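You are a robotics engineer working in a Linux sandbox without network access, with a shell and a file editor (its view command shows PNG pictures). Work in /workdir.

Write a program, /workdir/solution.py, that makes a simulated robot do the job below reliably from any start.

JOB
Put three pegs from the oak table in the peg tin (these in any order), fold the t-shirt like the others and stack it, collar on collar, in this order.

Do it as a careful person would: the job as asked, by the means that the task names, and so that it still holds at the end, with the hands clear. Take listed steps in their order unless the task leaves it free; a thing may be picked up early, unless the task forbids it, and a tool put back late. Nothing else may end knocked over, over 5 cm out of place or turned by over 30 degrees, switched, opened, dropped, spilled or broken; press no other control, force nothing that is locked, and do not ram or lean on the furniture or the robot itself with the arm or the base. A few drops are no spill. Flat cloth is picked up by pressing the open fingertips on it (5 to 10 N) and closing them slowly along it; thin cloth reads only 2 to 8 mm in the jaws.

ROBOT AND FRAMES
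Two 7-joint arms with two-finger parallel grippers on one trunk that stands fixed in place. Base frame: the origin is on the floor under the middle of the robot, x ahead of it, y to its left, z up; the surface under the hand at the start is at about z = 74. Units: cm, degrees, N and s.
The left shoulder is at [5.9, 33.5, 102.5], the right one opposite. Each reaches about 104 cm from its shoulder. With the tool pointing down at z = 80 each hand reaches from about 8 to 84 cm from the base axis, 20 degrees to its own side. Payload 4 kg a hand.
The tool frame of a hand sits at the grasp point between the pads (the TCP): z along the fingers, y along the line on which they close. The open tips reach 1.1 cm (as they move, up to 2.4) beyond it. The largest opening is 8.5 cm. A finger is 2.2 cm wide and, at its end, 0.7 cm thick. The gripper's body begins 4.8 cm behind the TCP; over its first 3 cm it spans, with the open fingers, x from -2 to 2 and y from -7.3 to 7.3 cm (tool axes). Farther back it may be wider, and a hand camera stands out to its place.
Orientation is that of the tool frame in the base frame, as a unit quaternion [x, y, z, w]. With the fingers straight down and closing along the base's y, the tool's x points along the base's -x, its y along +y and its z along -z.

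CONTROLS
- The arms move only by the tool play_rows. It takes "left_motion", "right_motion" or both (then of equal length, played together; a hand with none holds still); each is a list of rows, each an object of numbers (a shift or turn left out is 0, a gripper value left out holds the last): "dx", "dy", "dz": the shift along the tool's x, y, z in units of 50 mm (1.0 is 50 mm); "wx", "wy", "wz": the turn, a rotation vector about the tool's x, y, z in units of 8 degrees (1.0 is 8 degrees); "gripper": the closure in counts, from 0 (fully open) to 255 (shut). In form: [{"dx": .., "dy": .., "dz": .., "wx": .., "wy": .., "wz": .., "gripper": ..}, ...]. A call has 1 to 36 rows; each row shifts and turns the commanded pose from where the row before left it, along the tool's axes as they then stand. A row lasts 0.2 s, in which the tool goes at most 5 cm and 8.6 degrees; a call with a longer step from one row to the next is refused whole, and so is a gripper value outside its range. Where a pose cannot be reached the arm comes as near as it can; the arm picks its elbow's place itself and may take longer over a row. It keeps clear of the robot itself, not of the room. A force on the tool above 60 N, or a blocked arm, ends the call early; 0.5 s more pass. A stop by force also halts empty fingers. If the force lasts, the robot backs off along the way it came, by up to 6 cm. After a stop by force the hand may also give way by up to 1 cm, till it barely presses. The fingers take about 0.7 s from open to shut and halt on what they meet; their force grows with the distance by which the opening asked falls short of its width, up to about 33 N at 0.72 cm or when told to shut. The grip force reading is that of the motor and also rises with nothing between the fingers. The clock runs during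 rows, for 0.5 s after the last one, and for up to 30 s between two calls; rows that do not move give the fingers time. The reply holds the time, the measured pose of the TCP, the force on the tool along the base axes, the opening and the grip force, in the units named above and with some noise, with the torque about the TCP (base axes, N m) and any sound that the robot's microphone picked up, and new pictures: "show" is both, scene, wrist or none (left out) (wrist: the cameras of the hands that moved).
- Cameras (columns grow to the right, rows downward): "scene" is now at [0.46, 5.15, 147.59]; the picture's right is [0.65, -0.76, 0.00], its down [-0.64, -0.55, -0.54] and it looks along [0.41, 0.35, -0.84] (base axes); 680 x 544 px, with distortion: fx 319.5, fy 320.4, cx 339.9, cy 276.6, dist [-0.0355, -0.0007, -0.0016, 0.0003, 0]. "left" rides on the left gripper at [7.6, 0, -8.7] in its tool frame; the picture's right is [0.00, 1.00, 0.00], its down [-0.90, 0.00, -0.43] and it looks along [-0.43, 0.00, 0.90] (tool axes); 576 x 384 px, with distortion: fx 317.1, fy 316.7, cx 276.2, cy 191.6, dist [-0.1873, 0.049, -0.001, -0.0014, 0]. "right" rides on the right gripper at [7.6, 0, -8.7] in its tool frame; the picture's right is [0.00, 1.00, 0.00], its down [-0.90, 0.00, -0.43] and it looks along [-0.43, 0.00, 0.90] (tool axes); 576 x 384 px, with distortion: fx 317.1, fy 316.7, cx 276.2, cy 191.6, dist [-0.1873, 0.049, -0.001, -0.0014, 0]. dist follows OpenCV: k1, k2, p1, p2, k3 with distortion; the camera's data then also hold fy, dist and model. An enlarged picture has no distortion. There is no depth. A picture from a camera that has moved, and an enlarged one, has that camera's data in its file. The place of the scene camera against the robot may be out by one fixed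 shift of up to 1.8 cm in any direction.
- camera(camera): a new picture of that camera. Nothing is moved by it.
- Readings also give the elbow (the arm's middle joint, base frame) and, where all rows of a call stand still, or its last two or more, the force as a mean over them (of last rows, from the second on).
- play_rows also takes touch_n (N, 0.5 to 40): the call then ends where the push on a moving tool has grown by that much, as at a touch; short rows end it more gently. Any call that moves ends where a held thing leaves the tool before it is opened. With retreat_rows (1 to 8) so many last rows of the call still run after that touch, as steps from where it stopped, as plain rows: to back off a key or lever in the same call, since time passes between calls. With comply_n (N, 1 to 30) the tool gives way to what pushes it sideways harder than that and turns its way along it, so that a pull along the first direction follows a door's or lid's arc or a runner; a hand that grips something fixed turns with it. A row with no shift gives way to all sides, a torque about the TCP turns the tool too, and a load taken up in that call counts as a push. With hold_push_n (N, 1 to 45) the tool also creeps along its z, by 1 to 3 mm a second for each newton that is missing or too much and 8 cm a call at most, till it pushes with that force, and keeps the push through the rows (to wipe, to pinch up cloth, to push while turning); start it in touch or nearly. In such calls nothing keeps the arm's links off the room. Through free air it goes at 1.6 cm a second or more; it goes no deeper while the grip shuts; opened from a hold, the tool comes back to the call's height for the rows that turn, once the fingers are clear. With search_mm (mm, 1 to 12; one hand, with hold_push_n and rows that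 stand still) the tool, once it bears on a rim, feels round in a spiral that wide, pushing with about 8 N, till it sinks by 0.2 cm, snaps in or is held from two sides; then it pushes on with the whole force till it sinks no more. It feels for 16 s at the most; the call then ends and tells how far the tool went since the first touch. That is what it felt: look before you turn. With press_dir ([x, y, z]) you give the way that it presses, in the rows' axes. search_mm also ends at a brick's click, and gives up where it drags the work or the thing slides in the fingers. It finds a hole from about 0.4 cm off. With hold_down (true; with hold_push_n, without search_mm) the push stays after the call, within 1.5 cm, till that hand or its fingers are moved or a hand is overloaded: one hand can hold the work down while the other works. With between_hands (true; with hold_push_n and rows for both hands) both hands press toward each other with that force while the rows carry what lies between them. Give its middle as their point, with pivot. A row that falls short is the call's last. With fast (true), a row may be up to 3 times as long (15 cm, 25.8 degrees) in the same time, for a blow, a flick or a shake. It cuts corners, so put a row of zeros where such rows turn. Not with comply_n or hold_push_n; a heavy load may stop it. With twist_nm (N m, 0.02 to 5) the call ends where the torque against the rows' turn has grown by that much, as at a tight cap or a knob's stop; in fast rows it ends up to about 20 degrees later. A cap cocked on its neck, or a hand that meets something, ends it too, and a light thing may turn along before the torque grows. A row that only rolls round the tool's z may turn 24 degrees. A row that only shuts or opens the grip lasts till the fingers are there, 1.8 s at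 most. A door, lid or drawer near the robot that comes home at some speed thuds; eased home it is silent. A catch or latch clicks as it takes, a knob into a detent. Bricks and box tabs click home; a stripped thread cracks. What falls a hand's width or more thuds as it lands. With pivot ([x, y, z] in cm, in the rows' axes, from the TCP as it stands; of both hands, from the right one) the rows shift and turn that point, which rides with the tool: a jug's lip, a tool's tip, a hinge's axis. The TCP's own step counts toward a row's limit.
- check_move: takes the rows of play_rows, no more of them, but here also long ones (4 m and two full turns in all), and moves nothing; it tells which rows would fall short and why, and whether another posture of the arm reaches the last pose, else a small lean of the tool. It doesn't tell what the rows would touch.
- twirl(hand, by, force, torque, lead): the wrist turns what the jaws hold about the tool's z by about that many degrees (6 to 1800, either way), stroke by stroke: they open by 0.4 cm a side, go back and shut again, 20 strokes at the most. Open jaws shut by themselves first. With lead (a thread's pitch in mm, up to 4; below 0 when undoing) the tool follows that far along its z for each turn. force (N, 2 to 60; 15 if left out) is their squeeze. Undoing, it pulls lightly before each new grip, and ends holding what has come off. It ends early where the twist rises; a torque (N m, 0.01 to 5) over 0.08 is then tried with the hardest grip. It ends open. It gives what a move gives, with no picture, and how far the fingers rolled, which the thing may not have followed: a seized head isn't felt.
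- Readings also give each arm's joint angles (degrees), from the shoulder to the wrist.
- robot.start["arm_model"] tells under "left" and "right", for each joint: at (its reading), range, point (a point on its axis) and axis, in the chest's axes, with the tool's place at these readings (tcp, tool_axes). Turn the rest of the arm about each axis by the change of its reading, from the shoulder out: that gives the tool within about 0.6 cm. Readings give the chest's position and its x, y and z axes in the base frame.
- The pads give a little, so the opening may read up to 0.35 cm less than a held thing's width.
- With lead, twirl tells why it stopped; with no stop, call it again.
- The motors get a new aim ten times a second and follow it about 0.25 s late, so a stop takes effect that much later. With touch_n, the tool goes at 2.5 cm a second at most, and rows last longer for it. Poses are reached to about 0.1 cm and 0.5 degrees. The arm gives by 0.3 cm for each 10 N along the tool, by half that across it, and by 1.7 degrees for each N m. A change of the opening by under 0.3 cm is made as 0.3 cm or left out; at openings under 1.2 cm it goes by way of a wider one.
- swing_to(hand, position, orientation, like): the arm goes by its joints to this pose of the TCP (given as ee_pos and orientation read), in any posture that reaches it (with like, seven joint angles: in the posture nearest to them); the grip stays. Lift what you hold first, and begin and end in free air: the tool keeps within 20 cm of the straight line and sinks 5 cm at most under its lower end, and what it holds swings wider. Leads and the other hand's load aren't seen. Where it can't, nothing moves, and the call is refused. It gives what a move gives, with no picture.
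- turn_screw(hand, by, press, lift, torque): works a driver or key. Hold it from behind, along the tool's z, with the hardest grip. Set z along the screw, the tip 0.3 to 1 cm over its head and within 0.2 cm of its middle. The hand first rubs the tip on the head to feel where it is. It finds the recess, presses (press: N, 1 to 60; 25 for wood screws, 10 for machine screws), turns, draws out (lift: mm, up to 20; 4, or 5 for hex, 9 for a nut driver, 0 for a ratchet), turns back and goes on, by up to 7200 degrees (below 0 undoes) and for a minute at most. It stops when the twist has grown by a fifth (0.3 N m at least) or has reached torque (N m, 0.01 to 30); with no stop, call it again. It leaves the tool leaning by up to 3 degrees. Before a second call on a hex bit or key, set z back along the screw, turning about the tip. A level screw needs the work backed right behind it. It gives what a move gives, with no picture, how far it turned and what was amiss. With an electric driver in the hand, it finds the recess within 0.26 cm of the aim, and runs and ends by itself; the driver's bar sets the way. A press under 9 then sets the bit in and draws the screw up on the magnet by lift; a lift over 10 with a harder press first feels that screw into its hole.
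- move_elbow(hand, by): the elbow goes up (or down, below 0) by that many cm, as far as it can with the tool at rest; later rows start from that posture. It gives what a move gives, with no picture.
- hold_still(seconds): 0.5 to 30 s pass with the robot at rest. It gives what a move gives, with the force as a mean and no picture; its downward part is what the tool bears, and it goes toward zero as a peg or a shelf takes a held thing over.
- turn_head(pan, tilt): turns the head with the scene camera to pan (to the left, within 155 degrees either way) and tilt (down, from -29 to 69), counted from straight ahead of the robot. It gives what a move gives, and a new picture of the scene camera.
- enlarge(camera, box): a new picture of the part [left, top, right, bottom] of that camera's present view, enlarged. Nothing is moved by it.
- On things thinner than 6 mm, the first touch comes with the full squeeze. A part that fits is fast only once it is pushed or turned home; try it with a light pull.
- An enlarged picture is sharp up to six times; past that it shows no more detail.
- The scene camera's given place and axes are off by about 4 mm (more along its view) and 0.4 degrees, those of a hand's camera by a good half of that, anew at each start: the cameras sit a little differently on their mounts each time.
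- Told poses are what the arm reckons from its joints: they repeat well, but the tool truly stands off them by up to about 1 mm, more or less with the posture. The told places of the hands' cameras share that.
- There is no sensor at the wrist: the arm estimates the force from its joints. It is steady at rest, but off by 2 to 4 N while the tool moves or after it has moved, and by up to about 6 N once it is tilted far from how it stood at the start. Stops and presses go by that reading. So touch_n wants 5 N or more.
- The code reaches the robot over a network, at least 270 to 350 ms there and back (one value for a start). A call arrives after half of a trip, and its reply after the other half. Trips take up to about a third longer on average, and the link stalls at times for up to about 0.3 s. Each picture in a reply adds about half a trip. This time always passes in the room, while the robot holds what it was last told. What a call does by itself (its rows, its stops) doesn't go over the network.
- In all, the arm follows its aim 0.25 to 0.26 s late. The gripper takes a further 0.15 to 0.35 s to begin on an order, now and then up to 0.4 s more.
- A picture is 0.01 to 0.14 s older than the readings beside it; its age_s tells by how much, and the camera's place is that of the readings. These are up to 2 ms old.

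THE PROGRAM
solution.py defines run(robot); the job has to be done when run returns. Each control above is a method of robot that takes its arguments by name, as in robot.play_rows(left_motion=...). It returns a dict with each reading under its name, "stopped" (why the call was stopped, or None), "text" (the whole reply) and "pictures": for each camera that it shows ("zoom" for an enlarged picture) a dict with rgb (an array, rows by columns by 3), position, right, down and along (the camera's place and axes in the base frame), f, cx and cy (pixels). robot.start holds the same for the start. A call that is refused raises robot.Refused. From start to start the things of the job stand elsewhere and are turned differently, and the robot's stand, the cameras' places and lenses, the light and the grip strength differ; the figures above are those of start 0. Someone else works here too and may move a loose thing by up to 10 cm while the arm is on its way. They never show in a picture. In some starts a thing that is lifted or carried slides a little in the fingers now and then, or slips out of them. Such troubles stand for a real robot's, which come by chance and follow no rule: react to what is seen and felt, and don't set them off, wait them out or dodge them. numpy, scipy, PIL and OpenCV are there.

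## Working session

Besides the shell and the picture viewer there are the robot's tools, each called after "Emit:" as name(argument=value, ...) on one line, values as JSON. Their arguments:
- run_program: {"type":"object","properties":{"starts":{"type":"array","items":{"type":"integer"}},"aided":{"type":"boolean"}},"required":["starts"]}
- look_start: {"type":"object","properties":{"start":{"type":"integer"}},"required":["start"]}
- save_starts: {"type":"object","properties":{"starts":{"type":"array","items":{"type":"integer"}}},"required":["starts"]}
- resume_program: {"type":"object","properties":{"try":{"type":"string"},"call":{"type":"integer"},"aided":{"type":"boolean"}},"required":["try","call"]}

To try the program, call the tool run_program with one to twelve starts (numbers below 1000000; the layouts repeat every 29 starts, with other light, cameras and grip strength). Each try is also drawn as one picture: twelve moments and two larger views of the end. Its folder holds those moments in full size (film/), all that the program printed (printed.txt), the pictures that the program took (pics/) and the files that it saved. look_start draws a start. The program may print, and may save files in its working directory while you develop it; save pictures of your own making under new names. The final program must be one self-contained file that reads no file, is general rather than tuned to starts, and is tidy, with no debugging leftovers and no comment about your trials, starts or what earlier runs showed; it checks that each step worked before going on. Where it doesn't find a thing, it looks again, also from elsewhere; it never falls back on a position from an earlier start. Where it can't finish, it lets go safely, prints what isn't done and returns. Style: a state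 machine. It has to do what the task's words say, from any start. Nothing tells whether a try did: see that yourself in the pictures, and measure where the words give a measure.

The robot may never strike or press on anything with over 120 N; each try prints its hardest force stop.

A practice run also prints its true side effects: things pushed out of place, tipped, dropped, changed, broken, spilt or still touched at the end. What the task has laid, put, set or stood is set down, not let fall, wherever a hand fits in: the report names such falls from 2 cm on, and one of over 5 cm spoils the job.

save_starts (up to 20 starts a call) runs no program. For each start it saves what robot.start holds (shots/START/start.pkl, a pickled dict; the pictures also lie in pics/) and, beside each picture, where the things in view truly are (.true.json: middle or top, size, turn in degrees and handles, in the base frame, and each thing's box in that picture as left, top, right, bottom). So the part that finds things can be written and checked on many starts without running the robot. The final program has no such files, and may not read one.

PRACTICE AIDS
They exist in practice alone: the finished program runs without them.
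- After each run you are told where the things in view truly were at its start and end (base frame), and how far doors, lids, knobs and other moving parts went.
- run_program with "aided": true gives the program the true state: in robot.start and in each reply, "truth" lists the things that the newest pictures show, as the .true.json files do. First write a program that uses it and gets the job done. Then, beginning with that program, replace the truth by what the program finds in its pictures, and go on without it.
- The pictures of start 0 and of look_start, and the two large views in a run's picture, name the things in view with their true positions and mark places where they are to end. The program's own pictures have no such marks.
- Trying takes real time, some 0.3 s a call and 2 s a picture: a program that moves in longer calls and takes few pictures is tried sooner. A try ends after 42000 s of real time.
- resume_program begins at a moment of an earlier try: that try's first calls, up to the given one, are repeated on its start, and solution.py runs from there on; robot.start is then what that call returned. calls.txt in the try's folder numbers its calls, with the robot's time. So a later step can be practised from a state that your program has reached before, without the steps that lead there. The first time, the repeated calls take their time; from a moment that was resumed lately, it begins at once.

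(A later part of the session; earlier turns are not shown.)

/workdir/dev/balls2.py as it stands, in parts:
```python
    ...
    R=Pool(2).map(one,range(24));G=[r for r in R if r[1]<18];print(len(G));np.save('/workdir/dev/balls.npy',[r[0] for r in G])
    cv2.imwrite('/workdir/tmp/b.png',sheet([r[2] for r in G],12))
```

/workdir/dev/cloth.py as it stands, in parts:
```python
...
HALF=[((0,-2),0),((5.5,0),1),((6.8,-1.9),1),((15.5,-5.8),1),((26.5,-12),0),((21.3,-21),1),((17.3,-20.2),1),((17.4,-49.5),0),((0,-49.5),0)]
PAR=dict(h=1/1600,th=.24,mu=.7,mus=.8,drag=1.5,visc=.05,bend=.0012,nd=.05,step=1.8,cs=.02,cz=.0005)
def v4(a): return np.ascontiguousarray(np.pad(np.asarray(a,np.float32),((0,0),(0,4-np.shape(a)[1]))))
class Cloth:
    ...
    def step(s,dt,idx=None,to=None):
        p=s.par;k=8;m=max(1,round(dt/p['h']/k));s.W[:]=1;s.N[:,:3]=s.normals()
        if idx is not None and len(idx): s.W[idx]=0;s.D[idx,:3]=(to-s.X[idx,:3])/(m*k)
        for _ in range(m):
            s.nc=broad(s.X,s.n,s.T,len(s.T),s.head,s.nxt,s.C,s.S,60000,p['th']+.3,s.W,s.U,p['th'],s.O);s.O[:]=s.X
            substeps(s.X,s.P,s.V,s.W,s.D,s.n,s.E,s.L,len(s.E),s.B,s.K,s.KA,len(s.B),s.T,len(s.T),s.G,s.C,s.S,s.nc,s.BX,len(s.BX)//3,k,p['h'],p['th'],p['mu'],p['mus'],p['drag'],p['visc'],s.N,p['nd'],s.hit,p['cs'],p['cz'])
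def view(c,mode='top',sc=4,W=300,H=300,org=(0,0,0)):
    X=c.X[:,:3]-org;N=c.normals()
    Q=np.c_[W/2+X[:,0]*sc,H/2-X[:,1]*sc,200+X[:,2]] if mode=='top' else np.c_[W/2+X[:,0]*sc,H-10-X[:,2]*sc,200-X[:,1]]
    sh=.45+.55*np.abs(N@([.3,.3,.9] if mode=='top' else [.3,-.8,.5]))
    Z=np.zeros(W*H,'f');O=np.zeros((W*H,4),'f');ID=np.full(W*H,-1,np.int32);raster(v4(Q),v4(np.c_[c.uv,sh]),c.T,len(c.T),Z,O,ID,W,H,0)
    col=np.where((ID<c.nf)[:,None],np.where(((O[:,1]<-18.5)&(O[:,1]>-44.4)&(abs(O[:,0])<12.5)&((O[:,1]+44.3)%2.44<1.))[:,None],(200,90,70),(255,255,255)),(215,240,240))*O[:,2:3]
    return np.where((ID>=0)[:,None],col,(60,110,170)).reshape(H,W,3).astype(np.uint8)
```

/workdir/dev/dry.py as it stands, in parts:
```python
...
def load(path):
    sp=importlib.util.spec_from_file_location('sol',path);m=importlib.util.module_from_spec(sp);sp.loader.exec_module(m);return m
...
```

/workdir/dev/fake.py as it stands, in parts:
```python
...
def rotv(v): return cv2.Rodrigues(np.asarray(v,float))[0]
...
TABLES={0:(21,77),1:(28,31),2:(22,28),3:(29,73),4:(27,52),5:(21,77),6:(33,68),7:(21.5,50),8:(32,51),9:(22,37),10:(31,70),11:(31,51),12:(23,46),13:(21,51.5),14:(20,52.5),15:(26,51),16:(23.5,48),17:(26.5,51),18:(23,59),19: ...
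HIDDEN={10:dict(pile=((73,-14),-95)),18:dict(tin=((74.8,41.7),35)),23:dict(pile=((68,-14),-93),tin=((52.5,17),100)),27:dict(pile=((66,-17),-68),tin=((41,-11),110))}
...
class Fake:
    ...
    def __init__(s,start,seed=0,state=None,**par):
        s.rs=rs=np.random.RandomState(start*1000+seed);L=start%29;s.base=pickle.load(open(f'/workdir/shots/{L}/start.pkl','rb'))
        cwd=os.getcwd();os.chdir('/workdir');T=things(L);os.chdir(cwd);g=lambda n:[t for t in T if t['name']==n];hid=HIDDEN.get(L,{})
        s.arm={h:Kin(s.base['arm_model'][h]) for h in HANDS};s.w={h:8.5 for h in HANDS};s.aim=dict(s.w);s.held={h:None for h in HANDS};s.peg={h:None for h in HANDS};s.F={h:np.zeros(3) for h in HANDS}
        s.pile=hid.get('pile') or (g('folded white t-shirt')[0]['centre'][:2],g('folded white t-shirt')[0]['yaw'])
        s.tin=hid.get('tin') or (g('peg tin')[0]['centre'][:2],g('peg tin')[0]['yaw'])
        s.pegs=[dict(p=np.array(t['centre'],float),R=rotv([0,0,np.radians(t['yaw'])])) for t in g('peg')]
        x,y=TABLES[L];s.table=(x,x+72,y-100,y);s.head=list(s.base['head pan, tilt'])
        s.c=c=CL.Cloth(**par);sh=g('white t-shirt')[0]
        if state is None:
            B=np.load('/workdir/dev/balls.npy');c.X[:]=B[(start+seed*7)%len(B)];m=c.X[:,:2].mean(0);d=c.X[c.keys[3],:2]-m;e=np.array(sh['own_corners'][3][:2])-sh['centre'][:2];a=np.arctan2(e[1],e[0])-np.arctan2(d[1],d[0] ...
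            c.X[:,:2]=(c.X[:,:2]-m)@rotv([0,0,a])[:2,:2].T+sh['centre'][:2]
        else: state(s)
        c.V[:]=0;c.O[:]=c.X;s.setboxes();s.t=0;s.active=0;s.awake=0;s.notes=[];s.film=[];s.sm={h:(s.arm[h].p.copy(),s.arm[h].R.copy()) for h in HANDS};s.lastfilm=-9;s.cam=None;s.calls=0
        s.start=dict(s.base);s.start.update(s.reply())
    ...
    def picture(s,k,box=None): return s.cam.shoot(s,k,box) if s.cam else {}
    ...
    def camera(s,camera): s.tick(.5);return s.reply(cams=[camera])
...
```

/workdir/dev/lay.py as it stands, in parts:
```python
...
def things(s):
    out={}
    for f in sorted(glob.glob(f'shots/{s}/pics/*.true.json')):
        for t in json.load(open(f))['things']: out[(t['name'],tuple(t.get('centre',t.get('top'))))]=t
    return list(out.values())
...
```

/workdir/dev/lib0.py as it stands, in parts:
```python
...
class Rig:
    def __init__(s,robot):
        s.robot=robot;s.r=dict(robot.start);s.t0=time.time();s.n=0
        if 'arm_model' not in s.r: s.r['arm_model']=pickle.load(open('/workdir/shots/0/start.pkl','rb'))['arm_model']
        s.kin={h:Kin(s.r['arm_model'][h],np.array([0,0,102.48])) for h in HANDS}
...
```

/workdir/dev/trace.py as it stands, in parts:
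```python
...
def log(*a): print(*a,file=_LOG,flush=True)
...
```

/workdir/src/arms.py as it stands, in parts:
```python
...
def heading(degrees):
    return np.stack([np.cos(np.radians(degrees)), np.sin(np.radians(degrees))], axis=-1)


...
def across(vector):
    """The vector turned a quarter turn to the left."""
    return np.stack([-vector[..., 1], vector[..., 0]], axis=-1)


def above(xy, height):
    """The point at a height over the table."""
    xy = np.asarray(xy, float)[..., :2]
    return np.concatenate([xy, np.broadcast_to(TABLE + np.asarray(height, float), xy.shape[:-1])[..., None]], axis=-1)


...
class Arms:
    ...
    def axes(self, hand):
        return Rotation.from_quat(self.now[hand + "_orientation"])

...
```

```bash
cd /workdir && export OMP_NUM_THREADS=1 OPENBLAS_NUM_THREADS=1 && sed -i 's/bend=.0012,nd=.05,step=1.8,cs=.02,cz=.0005/bend=.003,nd=.05,step=1.4,cs=.2,cz=.003/' dev/cloth.py && cat > dev/kin.py <<'E'
"""Cloth with free-floating pinches, for trying recipes."""
import sys;sys.path.insert(0,'/workdir/dev')
import cloth as CL,numpy as np,cv2
V=lambda *a:np.array(a,float)
class Rig:
    def __init__(s,**par):
        s.c=CL.Cloth(**par);s.H=[];s.ims=[];s.wait(.3)
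    def wait(s,T):
        for i in range(int(T/.05+.5)): s.go()
    def go(s):
        if s.H: s.c.step(.05,np.concatenate([h['i'] for h in s.H]),np.vstack([h['p']+(h['l0']+(h['l1']-h['l0'])*h['f'])@h['R'].T for h in s.H]))
        else: s.c.step(.05)
    @staticmethod
    def R(a): a=np.radians(a);return np.array([[np.sin(a),np.cos(a),0],[-np.cos(a),np.sin(a),0],[0,0,1]])
    def pinch(s,P,closing,w=4,z=0):
        for p,a in zip(P,closing):
            p=V(*p,z+.3);R=s.R(a);l=(s.c.X[:,:3]-p)@R;i=np.where((abs(l[:,1])<w/2+.1)&(abs(l[:,0])<1.2)&(l[:,2]<4)&(l[:,2]>-1))[0];l0=l[i];l1=l0.copy();l1[:,1]*=.14
            z0=np.minimum(l0[:,2],1.2)*.5
            l1[:,2]=z0+.1+np.maximum(w/2-abs(l0[:,1])-.3,0)*.9;l1[:,1]+=np.clip(l0[:,1],-.6,.6)*z0*.5
            s.H.append(dict(i=i,l0=l0,l1=l1,p=p,R=R,a=a,f=0))
        for f in np.linspace(0,1,14):
            for h in s.H: h['f']=f
            s.go()
    def move(s,P,v=23,turn=0):
        P=[V(*p) for p in P];p0=[h['p'] for h in s.H];a0=[h['a'] for h in s.H];n=max(3,int(max(np.linalg.norm(a-b) for a,b in zip(P,p0))/v/.05))
        for k in range(1,n+1):
            for h,a,b,t in zip(s.H,p0,P,a0): h['p']=a+(b-a)*k/n;h['a']=t+turn*k/n;h['R']=s.R(h['a'])
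            s.go()
    def release(s): s.wait(.3);s.H=[];s.wait(1.2)
    def snap(s,under=False,side=None,org=(0,-25,0)):
        c=s.c;X=c.X.copy()
        if side=='x': c.X[:,0],c.X[:,1]=X[:,1]-org[1],-X[:,0]+org[0];im=CL.view(c,'side',4,260,260)
        elif side: im=CL.view(c,'side',4,260,260,org)
        else:
            if under: c.X[:,2]*=-1
            im=CL.view(c,'top',4,260,260,org)
        c.X[:]=X;s.ims.append(im)
def sheet(rows):
    n=max(map(len,rows));return np.vstack([np.hstack(r+[r[0]*0]*(n-len(r))) for r in rows])
E
cat > dev/rec1.py <<'E'
from kin import *
from multiprocessing import Pool
def run(o):
    r=Rig(**o.get('par',{}));a=11.2;S,Hm=-5.6,-48
    cl=o.get('cl',0)
    r.pinch([(-a,S),(-a,Hm)],[cl,cl]);H=o.get('H1',18)
    # first side: flap to -x
    both=lambda x,z,z2=None:[(x,S+.7,z),(x,Hm-.7,z if z2 is None else z2)]
    r.move(both(-a+H*.9,H));r.wait(.3);r.snap(side='y');r.move(both(-a+H*.9-4,H-2));r.move(both(-a-o.get('d1',2)+2,2.5));r.move(both(-a-o.get('d1',2),.8));r.release();r.snap()
    e=r.c.X[abs(r.c.uv[:,1]+35)<5,0].min();x=e+21.9;H=o.get('H2',16.5);H2=o.get('H2h',H)
    r.pinch([(x,S),(x,Hm)],[cl,cl]);f=lambda t,dz=0,dx=0:[(x-H*.95*t+dx,S+.7,H*t+dz),(x-H2*.95*t+dx,Hm-.7,H2*t+dz)]
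    r.move(f(1));r.wait(.3);r.snap(side='y');r.move(f(.85,0,1));r.move(f(.1,.8,o.get('d2',0)));r.move(f(0,.8,o.get('d2',0)-.3));r.release();r.snap();r.snap(under=True)
    m=abs(r.c.uv[:,1]+25)<4;x0,x1=r.c.X[m,0].min(),r.c.X[m,0].max();y=r.c.X[:,1].max()-25.3;ins=o.get('ins',1.8)
    r.pinch([(x0+ins,y),(x1-ins,y)],[90-o.get('c3',0),90-o.get('c3',0)],w=o.get('w3',4.5));g=lambda y,z:[(x0+ins-.3,y,z),(x1-ins+.3,y,z)]
    r.move(g(y,28));r.move(g(y+14,28));r.wait(.6);r.snap(side='x');r.snap(side='y');r.move(g(y+10,23));r.move(g(y-12,3));r.move(g(y-14,1.5));r.release();r.snap();r.snap(under=True)
    X=r.c.X;print(o,np.ptp(X[:,:3],axis=0).round(1),flush=True);return r.ims
if __name__=='__main__':
    O=eval(sys.argv[1]);cv2.imwrite('tmp/a.png',sheet(Pool(2).map(run,O)))
E
time python dev/rec1.py "[{},{'H2h':8,'H2':18},{'cl':90,'c3':90},{'par':dict(bend=.005,cs=.4,mu=.45)}]"
```

```text
{} [28.8 25.9  3.7]
{'H2h': 8, 'H2': 18} [29.5 26.   3.8]
{'par': {'bend': 0.005, 'cs': 0.4, 'mu': 0.45}} [30.7 26.   4.9]
{'cl': 90, 'c3': 90} [35.9 27.1  4.6]
real	0m30.264s
user	0m59.732s
sys	0m0.051s
```

View /workdir/tmp/a.png

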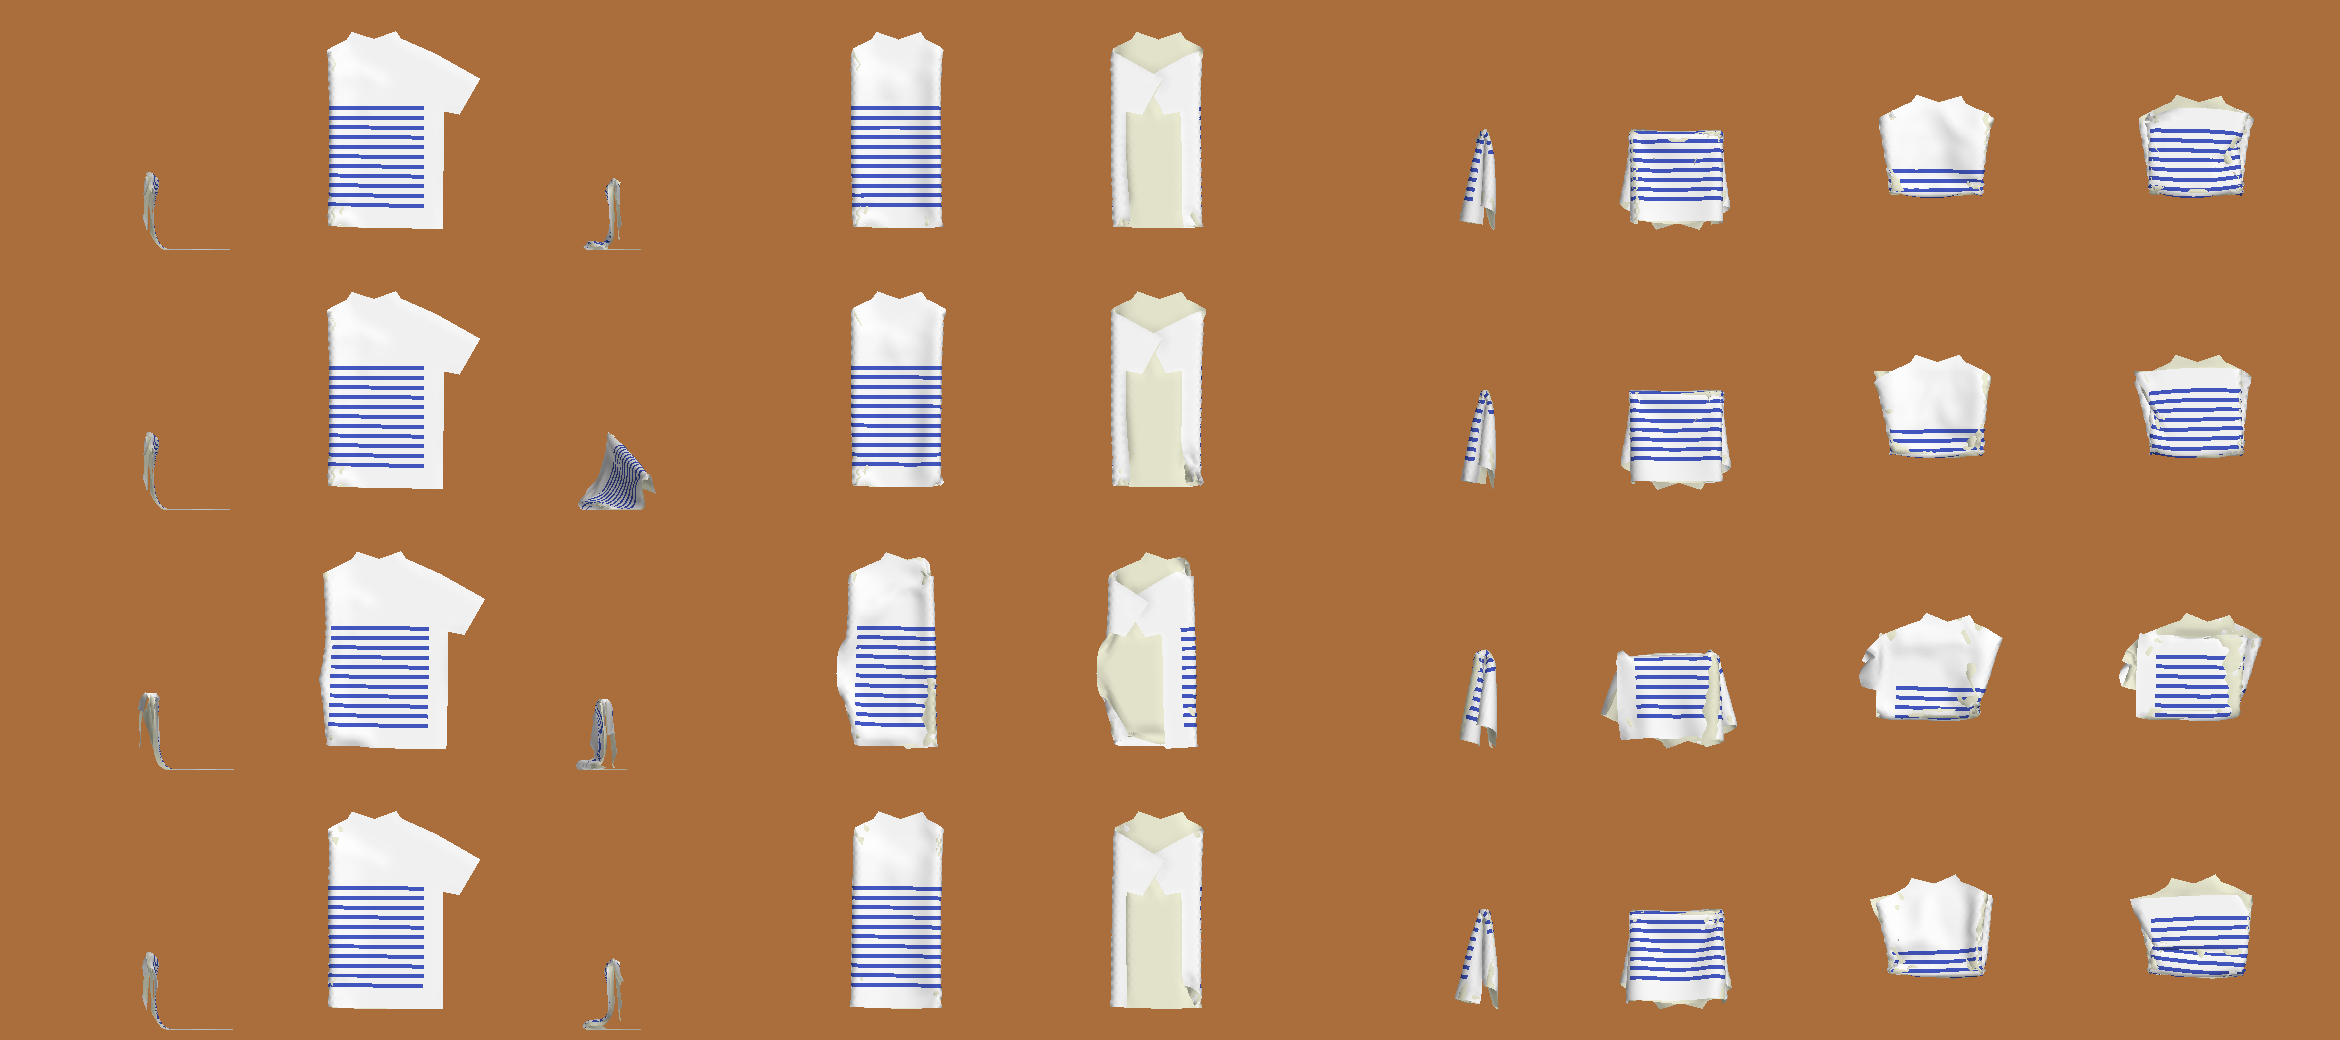

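```bash
cd /workdir && export OMP_NUM_THREADS=1 OPENBLAS_NUM_THREADS=1 && sed -i 's/r=Rig(\*\*o.get(.par.,{}));a=11.2;/r=Rig(**o.get("par",{}));a=o.get("a",10.5);/; s/x=e+21.9;/x=e+2*a-.3;/; s/;r.snap(side=.y.);r.move(both/;r.move(both/; s/r.wait(.3);r.snap(side=.y.);r.move(f/r.wait(.3);r.move(f/' dev/rec1.py && time python dev/rec1.py "[{'ins':3.5},{'ins':5},{'ins':6.5},{'ins':5,'a':10},{'ins':5,'par':dict(bend=.005,cs=.4,mu=.45)},{'ins':5,'par':dict(bend=.0015,cs=.1,mu=.45)}]"
```

```text
{'ins': 3.5} [25.6 25.9  4.2]
{'ins': 5} [25.3 25.6  4.1]
{'ins': 6.5} [30.1 25.9  3.9]
{'ins': 5, 'a': 10} [23.4 25.8  4.1]
{'ins': 5, 'par': {'bend': 0.005, 'cs': 0.4, 'mu': 0.45}} [24.6 25.9  4.9]
{'ins': 5, 'par': {'bend': 0.0015, 'cs': 0.1, 'mu': 0.45}} [25.3 25.5  4. ]
real	0m48.047s
user	1m33.324s
sys	0m0.091s
```

View /workdir/tmp/a.png

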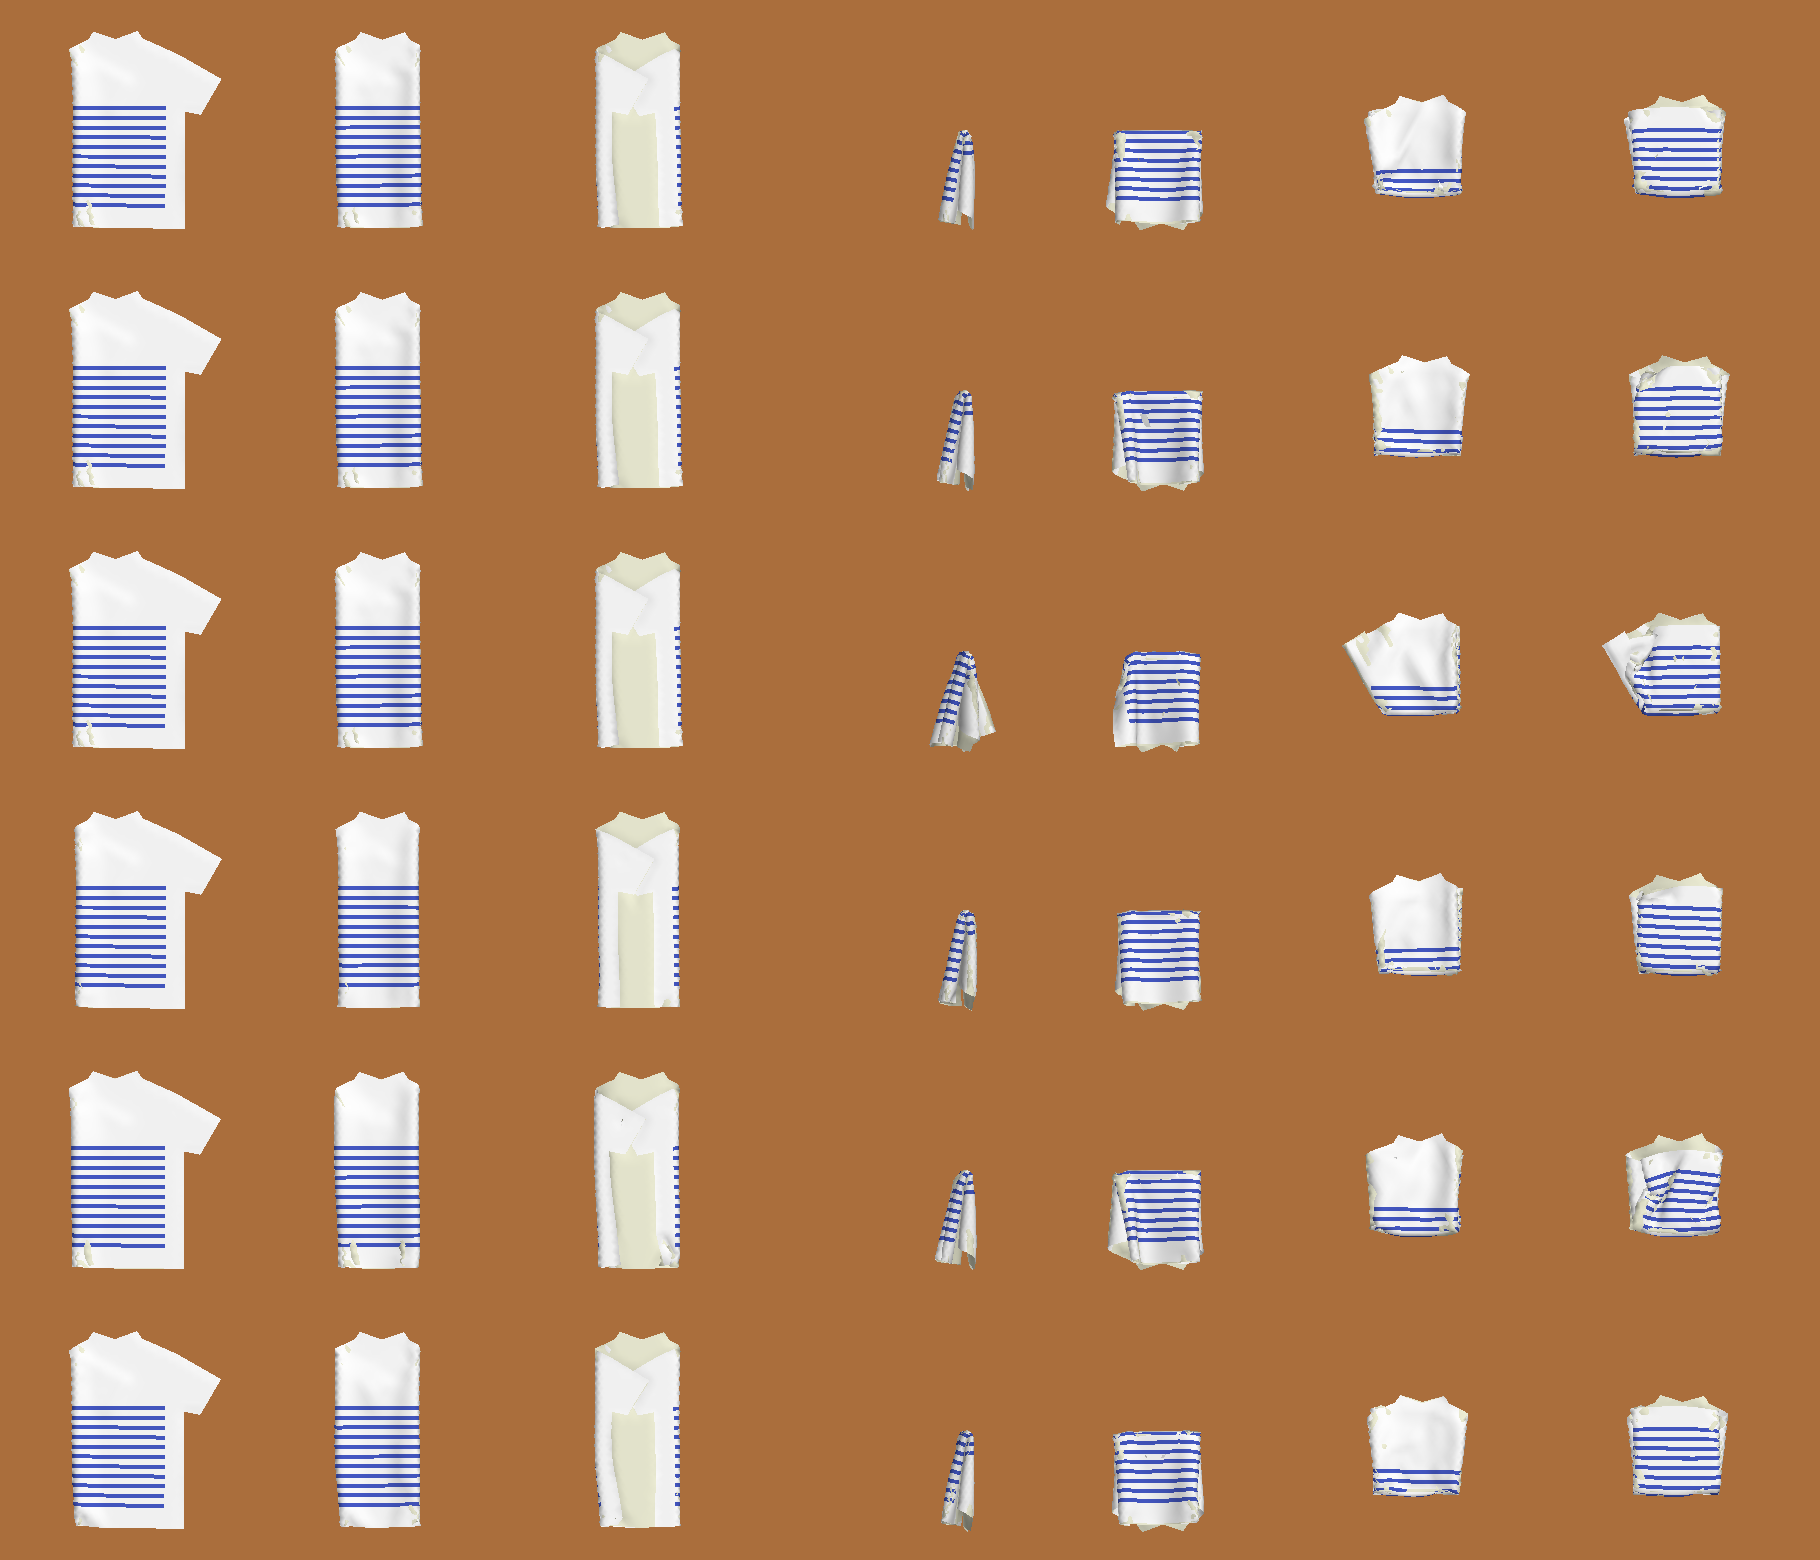

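```bash
cd /workdir && export OMP_NUM_THREADS=1 OPENBLAS_NUM_THREADS=1 && python - <<'E'
import sys,pickle;sys.path.insert(0,'dev')
from fake import *
print(pickle.load(open('shots/0/start.pkl','rb'))['arm_model']['left']['range'])
ims=[]
for L in range(29):
    T=things(L);g=lambda n:[t for t in T if t['name']==n];hid=HIDDEN.get(L,{})
    pile=hid.get('pile') or (g('folded white t-shirt')[0]['centre'][:2],g('folded white t-shirt')[0]['yaw'])
    tin=hid.get('tin') or (g('peg tin')[0]['centre'][:2],g('peg tin')[0]['yaw'])
    im=np.full((230,300,3),255,np.uint8);px=lambda p:(int(150-(p[1]-5)*1.8),int(220-p[0]*1.9))
    def box(c,sz,a,col): cv2.polylines(im,[np.array([px(np.array(c)+rotv([0,0,np.radians(a)])[:2,:2]@(np.array(k)*sz)) for k in((1,1),(1,-1),(-1,-1),(-1,1))])],True,col,1)
    x,y=TABLES[L];box((x+36,y-50),(36,50),0,(0,90,160));box(pile[0],(10.75,12.2),pile[1],(0,0,0));box(tin[0],(7.5,5),tin[1],(255,0,0))
    a=np.radians(pile[1]+90);cv2.line(im,px(pile[0]),px(np.array(pile[0])+12*np.array([np.cos(a),np.sin(a)])),(0,0,255))
    cv2.circle(im,px(g('white t-shirt')[0]['centre']),18,(120,120,120))
    for sg,col in((1,(0,170,0)),(-1,(200,0,200))): cv2.ellipse(im,px((6,33*sg)),(126,133),0,180,360,col)
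    cv2.putText(im,str(L),(3,15),0,.6,(0,0,0));ims.append(im)
cv2.imwrite('tmp/b.png',sheet(ims,6))
E
sed -i 's/r.pinch(\[(-a,S),(-a,Hm)\],\[cl,cl\])/tp=o.get("tp",0);r.pinch([(-a+tp,S),(-a,Hm)],[cl,cl])/; s/both=lambda x,z,z2=None:\[(x,S+.7,z)/both=lambda x,z,z2=None:[(x+tp,S+.7,z)/; s/r.pinch(\[(x,S),(x,Hm)\]/r.pinch([(x-tp,S),(x,Hm)]/; s/\[(x-H\*.95\*t+dx,S+.7/[(x-tp-H*.95*t+dx,S+.7/' dev/rec1.py;  python dev/rec1.py "[dict(ins=4.5,a=10.3,tp=1.2),dict(ins=4.5,a=10.3,tp=1.2,cl=30,c3=0),dict(ins=4.5,a=10.3,tp=1.2,cl=50),dict(ins=4.5,a=10.3,tp=1.2,c3=25),dict(ins=4.5,a=10.3,tp=1.2,c3=45),dict(ins=4.5,a=10.3,tp=1.2,H2=12)]"; python -c "
import cv2;a=cv2.imread('tmp/a.png');cv2.imwrite('tmp/a.png',cv2.resize(a,None,fx=.7,fy=.7,interpolation=cv2.INTER_AREA))"
```

```text
[[-175.0, 175.0], [-126.0, 126.0], [-175.0, 175.0], [2.0, 145.0], [-175.0, 175.0], [-117.0, 117.0], [-175.0, 175.0]]
{'ins': 4.5, 'a': 10.3, 'tp': 1.2, 'cl': 30, 'c3': 0} [25.4 25.5  3.8]
{'ins': 4.5, 'a': 10.3, 'tp': 1.2} [21.  25.7  4.4]
{'ins': 4.5, 'a': 10.3, 'tp': 1.2, 'cl': 50} [28.3 25.5  5.3]
{'ins': 4.5, 'a': 10.3, 'tp': 1.2, 'c3': 25} [24.8 25.7  4.3]
{'ins': 4.5, 'a': 10.3, 'tp': 1.2, 'c3': 45} [22.2 26.   4.6]
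{'ins': 4.5, 'a': 10.3, 'tp': 1.2, 'H2': 12} [21.9 25.9  4.1]
```

View /workdir/tmp/b.png

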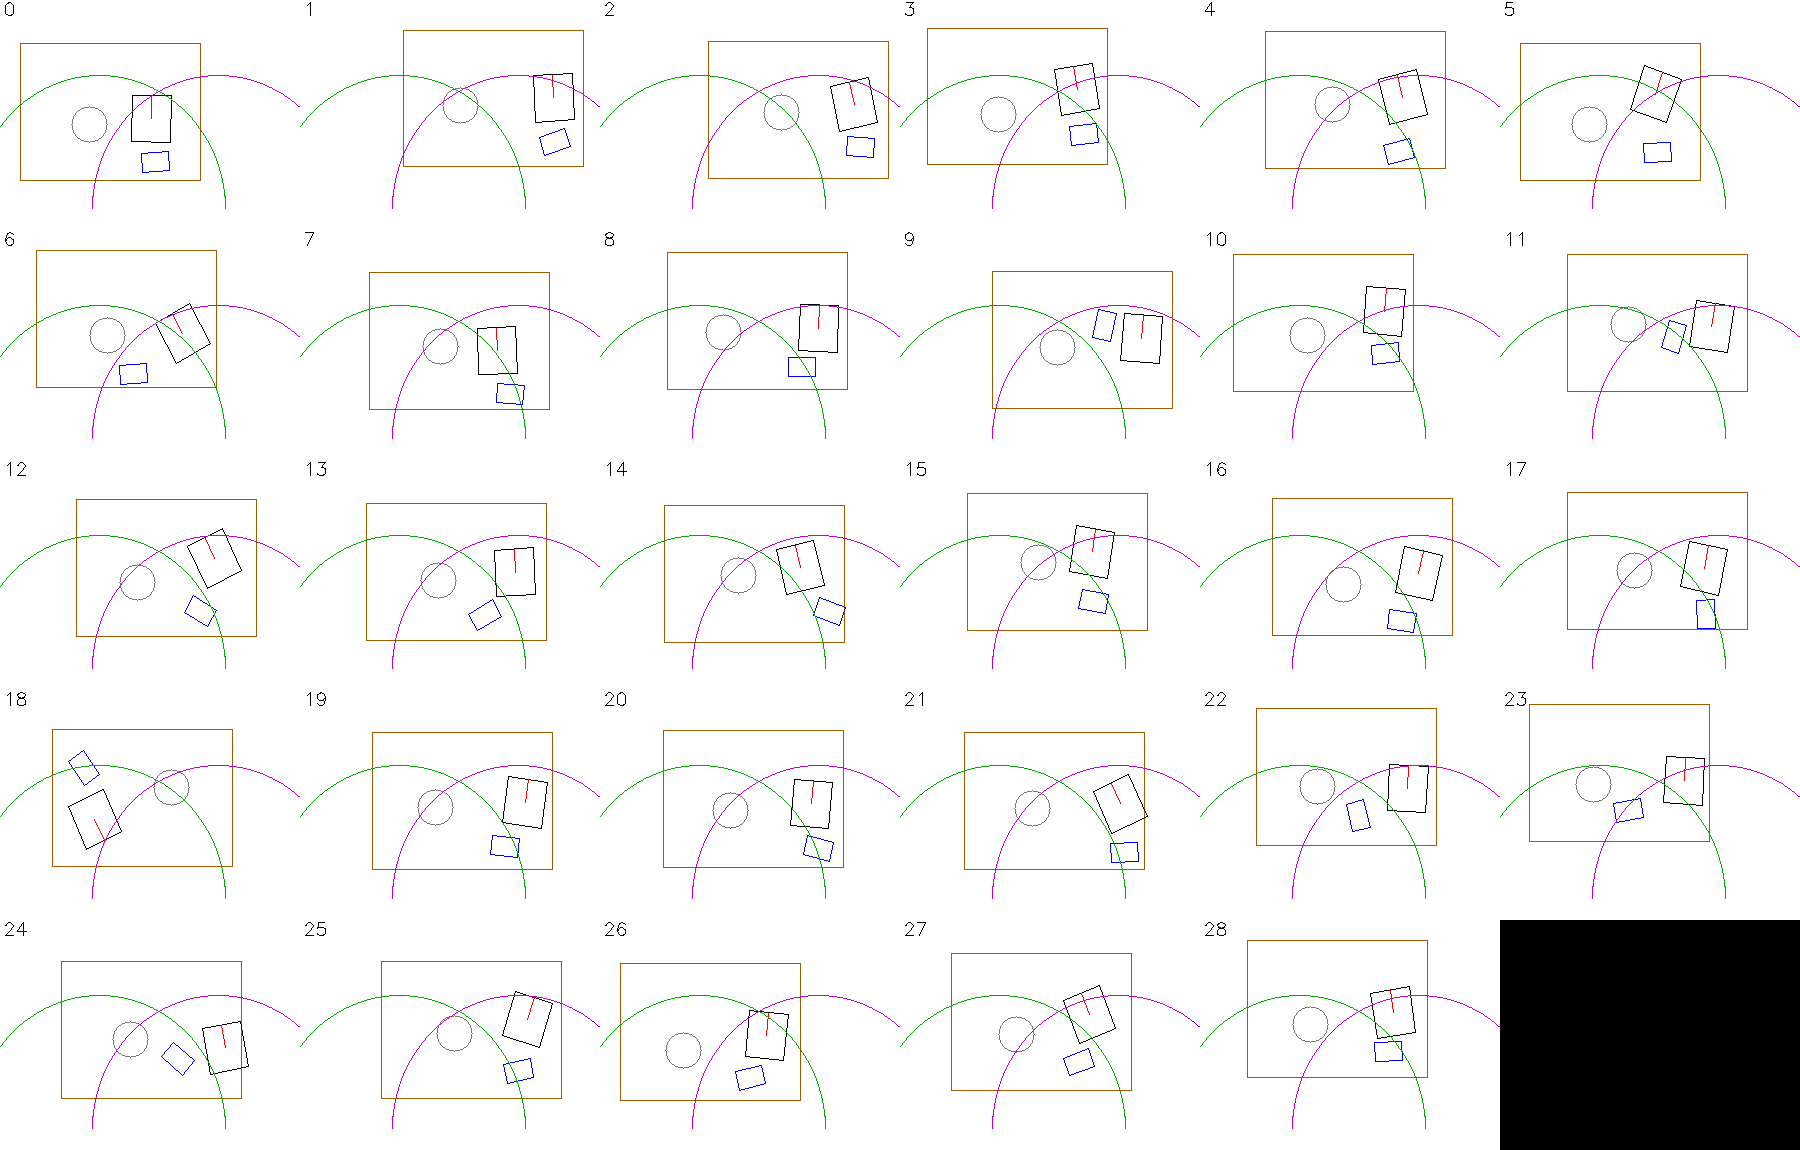

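View /workdir/tmp/a.png

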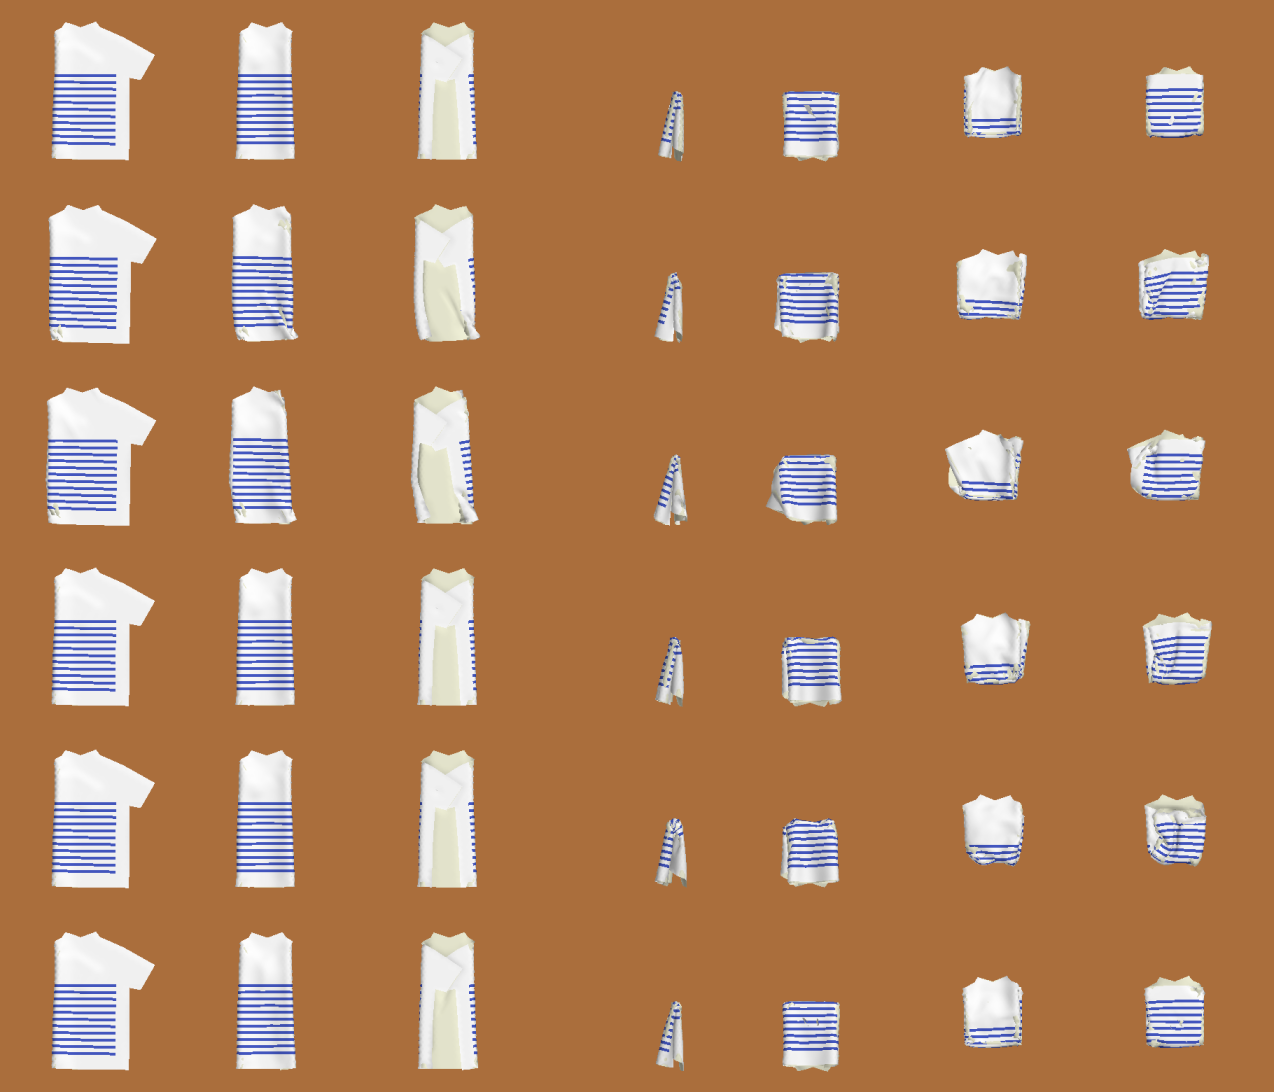

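```bash
cd /workdir && cat > src/view.py <<'E'


# ---------------------------------------------------------------- pictures

CELL = 0.25  # the side of one cell of the plan view
PLAN = np.stack(np.meshgrid(np.arange(12.0, 120.0, CELL), np.arange(-90.0, 100.0, CELL), indexing="ij"), axis=-1)


def sample(field, xy):
    """The values of a plan-view field at places on the table."""
    index = np.rint((np.asarray(xy)[..., :2] - PLAN[0, 0]) / CELL).astype(int)
    return field[np.clip(index[..., 0], 0, len(PLAN) - 1), np.clip(index[..., 1], 0, PLAN.shape[1] - 1)]


def filled(polygon):
    """The plan-view mask of a polygon."""
    corners = np.rint((np.asarray(polygon)[:, 1::-1] - PLAN[0, 0, ::-1]) / CELL).astype(np.int32)
    return cv2.fillPoly(np.zeros(PLAN.shape[:2], np.uint8), [corners], 1) > 0


def depth(mask):
    """How far inside the mask each cell lies; negative outside."""
    inside, outside = (cv2.distanceTransform(part.astype(np.uint8), cv2.DIST_L2, 5) for part in (mask, ~mask))
    return np.where(mask, inside - 0.5, 0.5 - outside) * CELL


def opened(mask, radius):
    return depth(depth(mask) > radius) > -radius


def closed(mask, radius):
    return ~opened(~mask, radius)


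def pieces(mask, least_area):
    """The connected parts of a mask, the largest first."""
    labels, _ = ndimage.label(mask)
    areas = np.bincount(labels.ravel())[1:] * CELL ** 2
    return [labels == index + 1 for index in np.argsort(-areas) if areas[index] >= least_area]


def outline(mask):
    """The outer edge of a mask as a ring of places."""
    contours, _ = cv2.findContours(mask.astype(np.uint8), cv2.RETR_EXTERNAL, cv2.CHAIN_APPROX_NONE)
    ring = max(contours, key=len)[:, 0, ::-1] * CELL + PLAN[0, 0]
    return ndimage.gaussian_filter1d(ring, 1.5, axis=0, mode="wrap")


def placed(points, origin, angle):
    """Points given in a frame whose first axis has this bearing, as places on the table."""
    points, axis = np.asarray(points, float), heading(angle)
    return origin + points[..., :1] * axis + points[..., 1:] * across(axis)


def rectangle(centre, angle, size):
    return placed(np.array([[1, 1], [-1, 1], [-1, -1], [1, -1]]) * np.asarray(size) / 2, centre, angle)


class View:
    """A picture with the place of its camera."""

    def __init__(self, picture, correction=0.0):
        self.rgb = np.asarray(picture["rgb"])
        self.position = np.asarray(picture["position"], float) + correction
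        self.axes = np.array([picture["right"], picture["down"], picture["along"]], float)
        self.focal = np.array([picture["f"], picture.get("fy") or picture["f"]])
        self.centre = np.array([picture["cx"], picture["cy"]])
        self.lens = picture.get("dist") or [0.0] * 5

    def pixels(self, points):
        local = (np.asarray(points, float) - self.position) @ self.axes.T
        x, y = np.moveaxis(local[..., :2] / np.maximum(local[..., 2:], 1e-3), -1, 0)
        k1, k2, p1, p2, _ = self.lens
        square = np.minimum(x * x + y * y, 2.5)
        gain = 1 + k1 * square + k2 * square ** 2
        bent = np.stack([x * gain + 2 * p1 * x * y + p2 * (square + 2 * x * x),
                         y * gain + 2 * p2 * x * y + p1 * (square + 2 * y * y)], axis=-1)
        return self.centre + self.focal * bent

    def plan(self, height):
        """The picture as seen from straight above at a height over the table; black where nothing is seen."""
        pixels = np.clip(self.pixels(above(PLAN, height)), -9, 9000).astype(np.float32)
        return cv2.remap(self.rgb, pixels, None, cv2.INTER_LINEAR).astype(np.float32)
E
cat > dev/load.py <<'E'
import sys,glob,json,pickle,cv2,numpy as np,os
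def pic(f):
    c=json.load(open(f[:-4]+'.json'));c['rgb']=cv2.imread(f)[...,::-1].copy();return c
def build(*names):
    g={}
    exec(''.join(open(f'/workdir/src/{n}.py').read() for n in names),g);return g
def sheet(ims,cols):
    H=max(i.shape[0] for i in ims);W=max(i.shape[1] for i in ims);ims=[np.pad(i,((0,H-i.shape[0]),(0,W-i.shape[1]),(0,0))) for i in ims]
    ims=ims+[ims[0]*0]*(-len(ims)%cols);return np.vstack([np.hstack(ims[i:i+cols]) for i in range(0,len(ims),cols)])
def label(im,t): im=np.ascontiguousarray(im);cv2.putText(im,str(t),(3,13),0,.45,(0,255,255),1);return im
E
cat > dev/t_tip.py <<'E'
from load import *
globals().update(build('arms','view'))
ims=[]
for s in(19,20,16,21,17,7):
    for f in sorted(glob.glob(f'runs/008_start{s}/st*.pkl')):
        d=pickle.load(open(f,'rb'));P=d['pictures']
        if 'scene' in P and len(P)==2:
            h=[k for k in P if k!='scene'][0];R=Rotation.from_quat(d[h+'_orientation']);tip=d[h+'_ee_pos']+R.apply([0,0,2.2]);v=View(P['scene']);p=v.pixels(tip).astype(int)
            im=cv2.resize(np.pad(v.rgb,((40,40),(40,40),(0,0)))[p[1]:p[1]+80,p[0]:p[0]+80,::-1],None,fx=3,fy=3,interpolation=cv2.INTER_CUBIC)
            for y in(-2.6,2.6): cv2.circle(im,tuple(((v.pixels(tip+R.apply([0,y,0]))-p+40.5)*3).astype(int).tolist()),2,(0,255,0),-1)
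            ims.append(label(im,s))
cv2.imwrite('tmp/a.png',sheet(ims,7))
ims=[]
for f in [glob.glob(f'runs/008_start{s}/pics/*zoom.png')[2] for s in(19,20,16,21,17,7)]+[sorted(glob.glob(d+'/pics/*scene.png'))[-1] for d in glob.glob('runs/005*')]:
    t=View(pic(f)).plan(.5)[::-1,::-1];c=np.log((t[...,2]+3)/(t[...,0]+3));im=cv2.applyColorMap(np.clip((c+1.5)*140,0,255).astype('u1'),cv2.COLORMAP_TURBO);ims.append(label(cv2.resize(im,None,fx=.55,fy=.55,interpolation=cv2.INTER_AREA),f[5:16]))
cv2.imwrite('tmp/b.png',sheet(ims,4))
E
python dev/t_tip.py
```

```text
Traceback (most recent call last):
  File "/workdir/dev/t_tip.py", line 8, in <module>
    h=[k for k in P if k!='scene'][0];R=Rotation.from_quat(d[h+'_orientation']);tip=d[h+'_ee_pos']+R.apply([0,0,2.2]);v=View(P['scene']);p=v.pixels(tip).astype(int)
                                                                                                                        ~~~~^^^^^^^^^^^^
  File "<string>", line 291, in __init__
ValueError: The truth value of an array with more than one element is ambiguous. Use a.any() or a.all()
```

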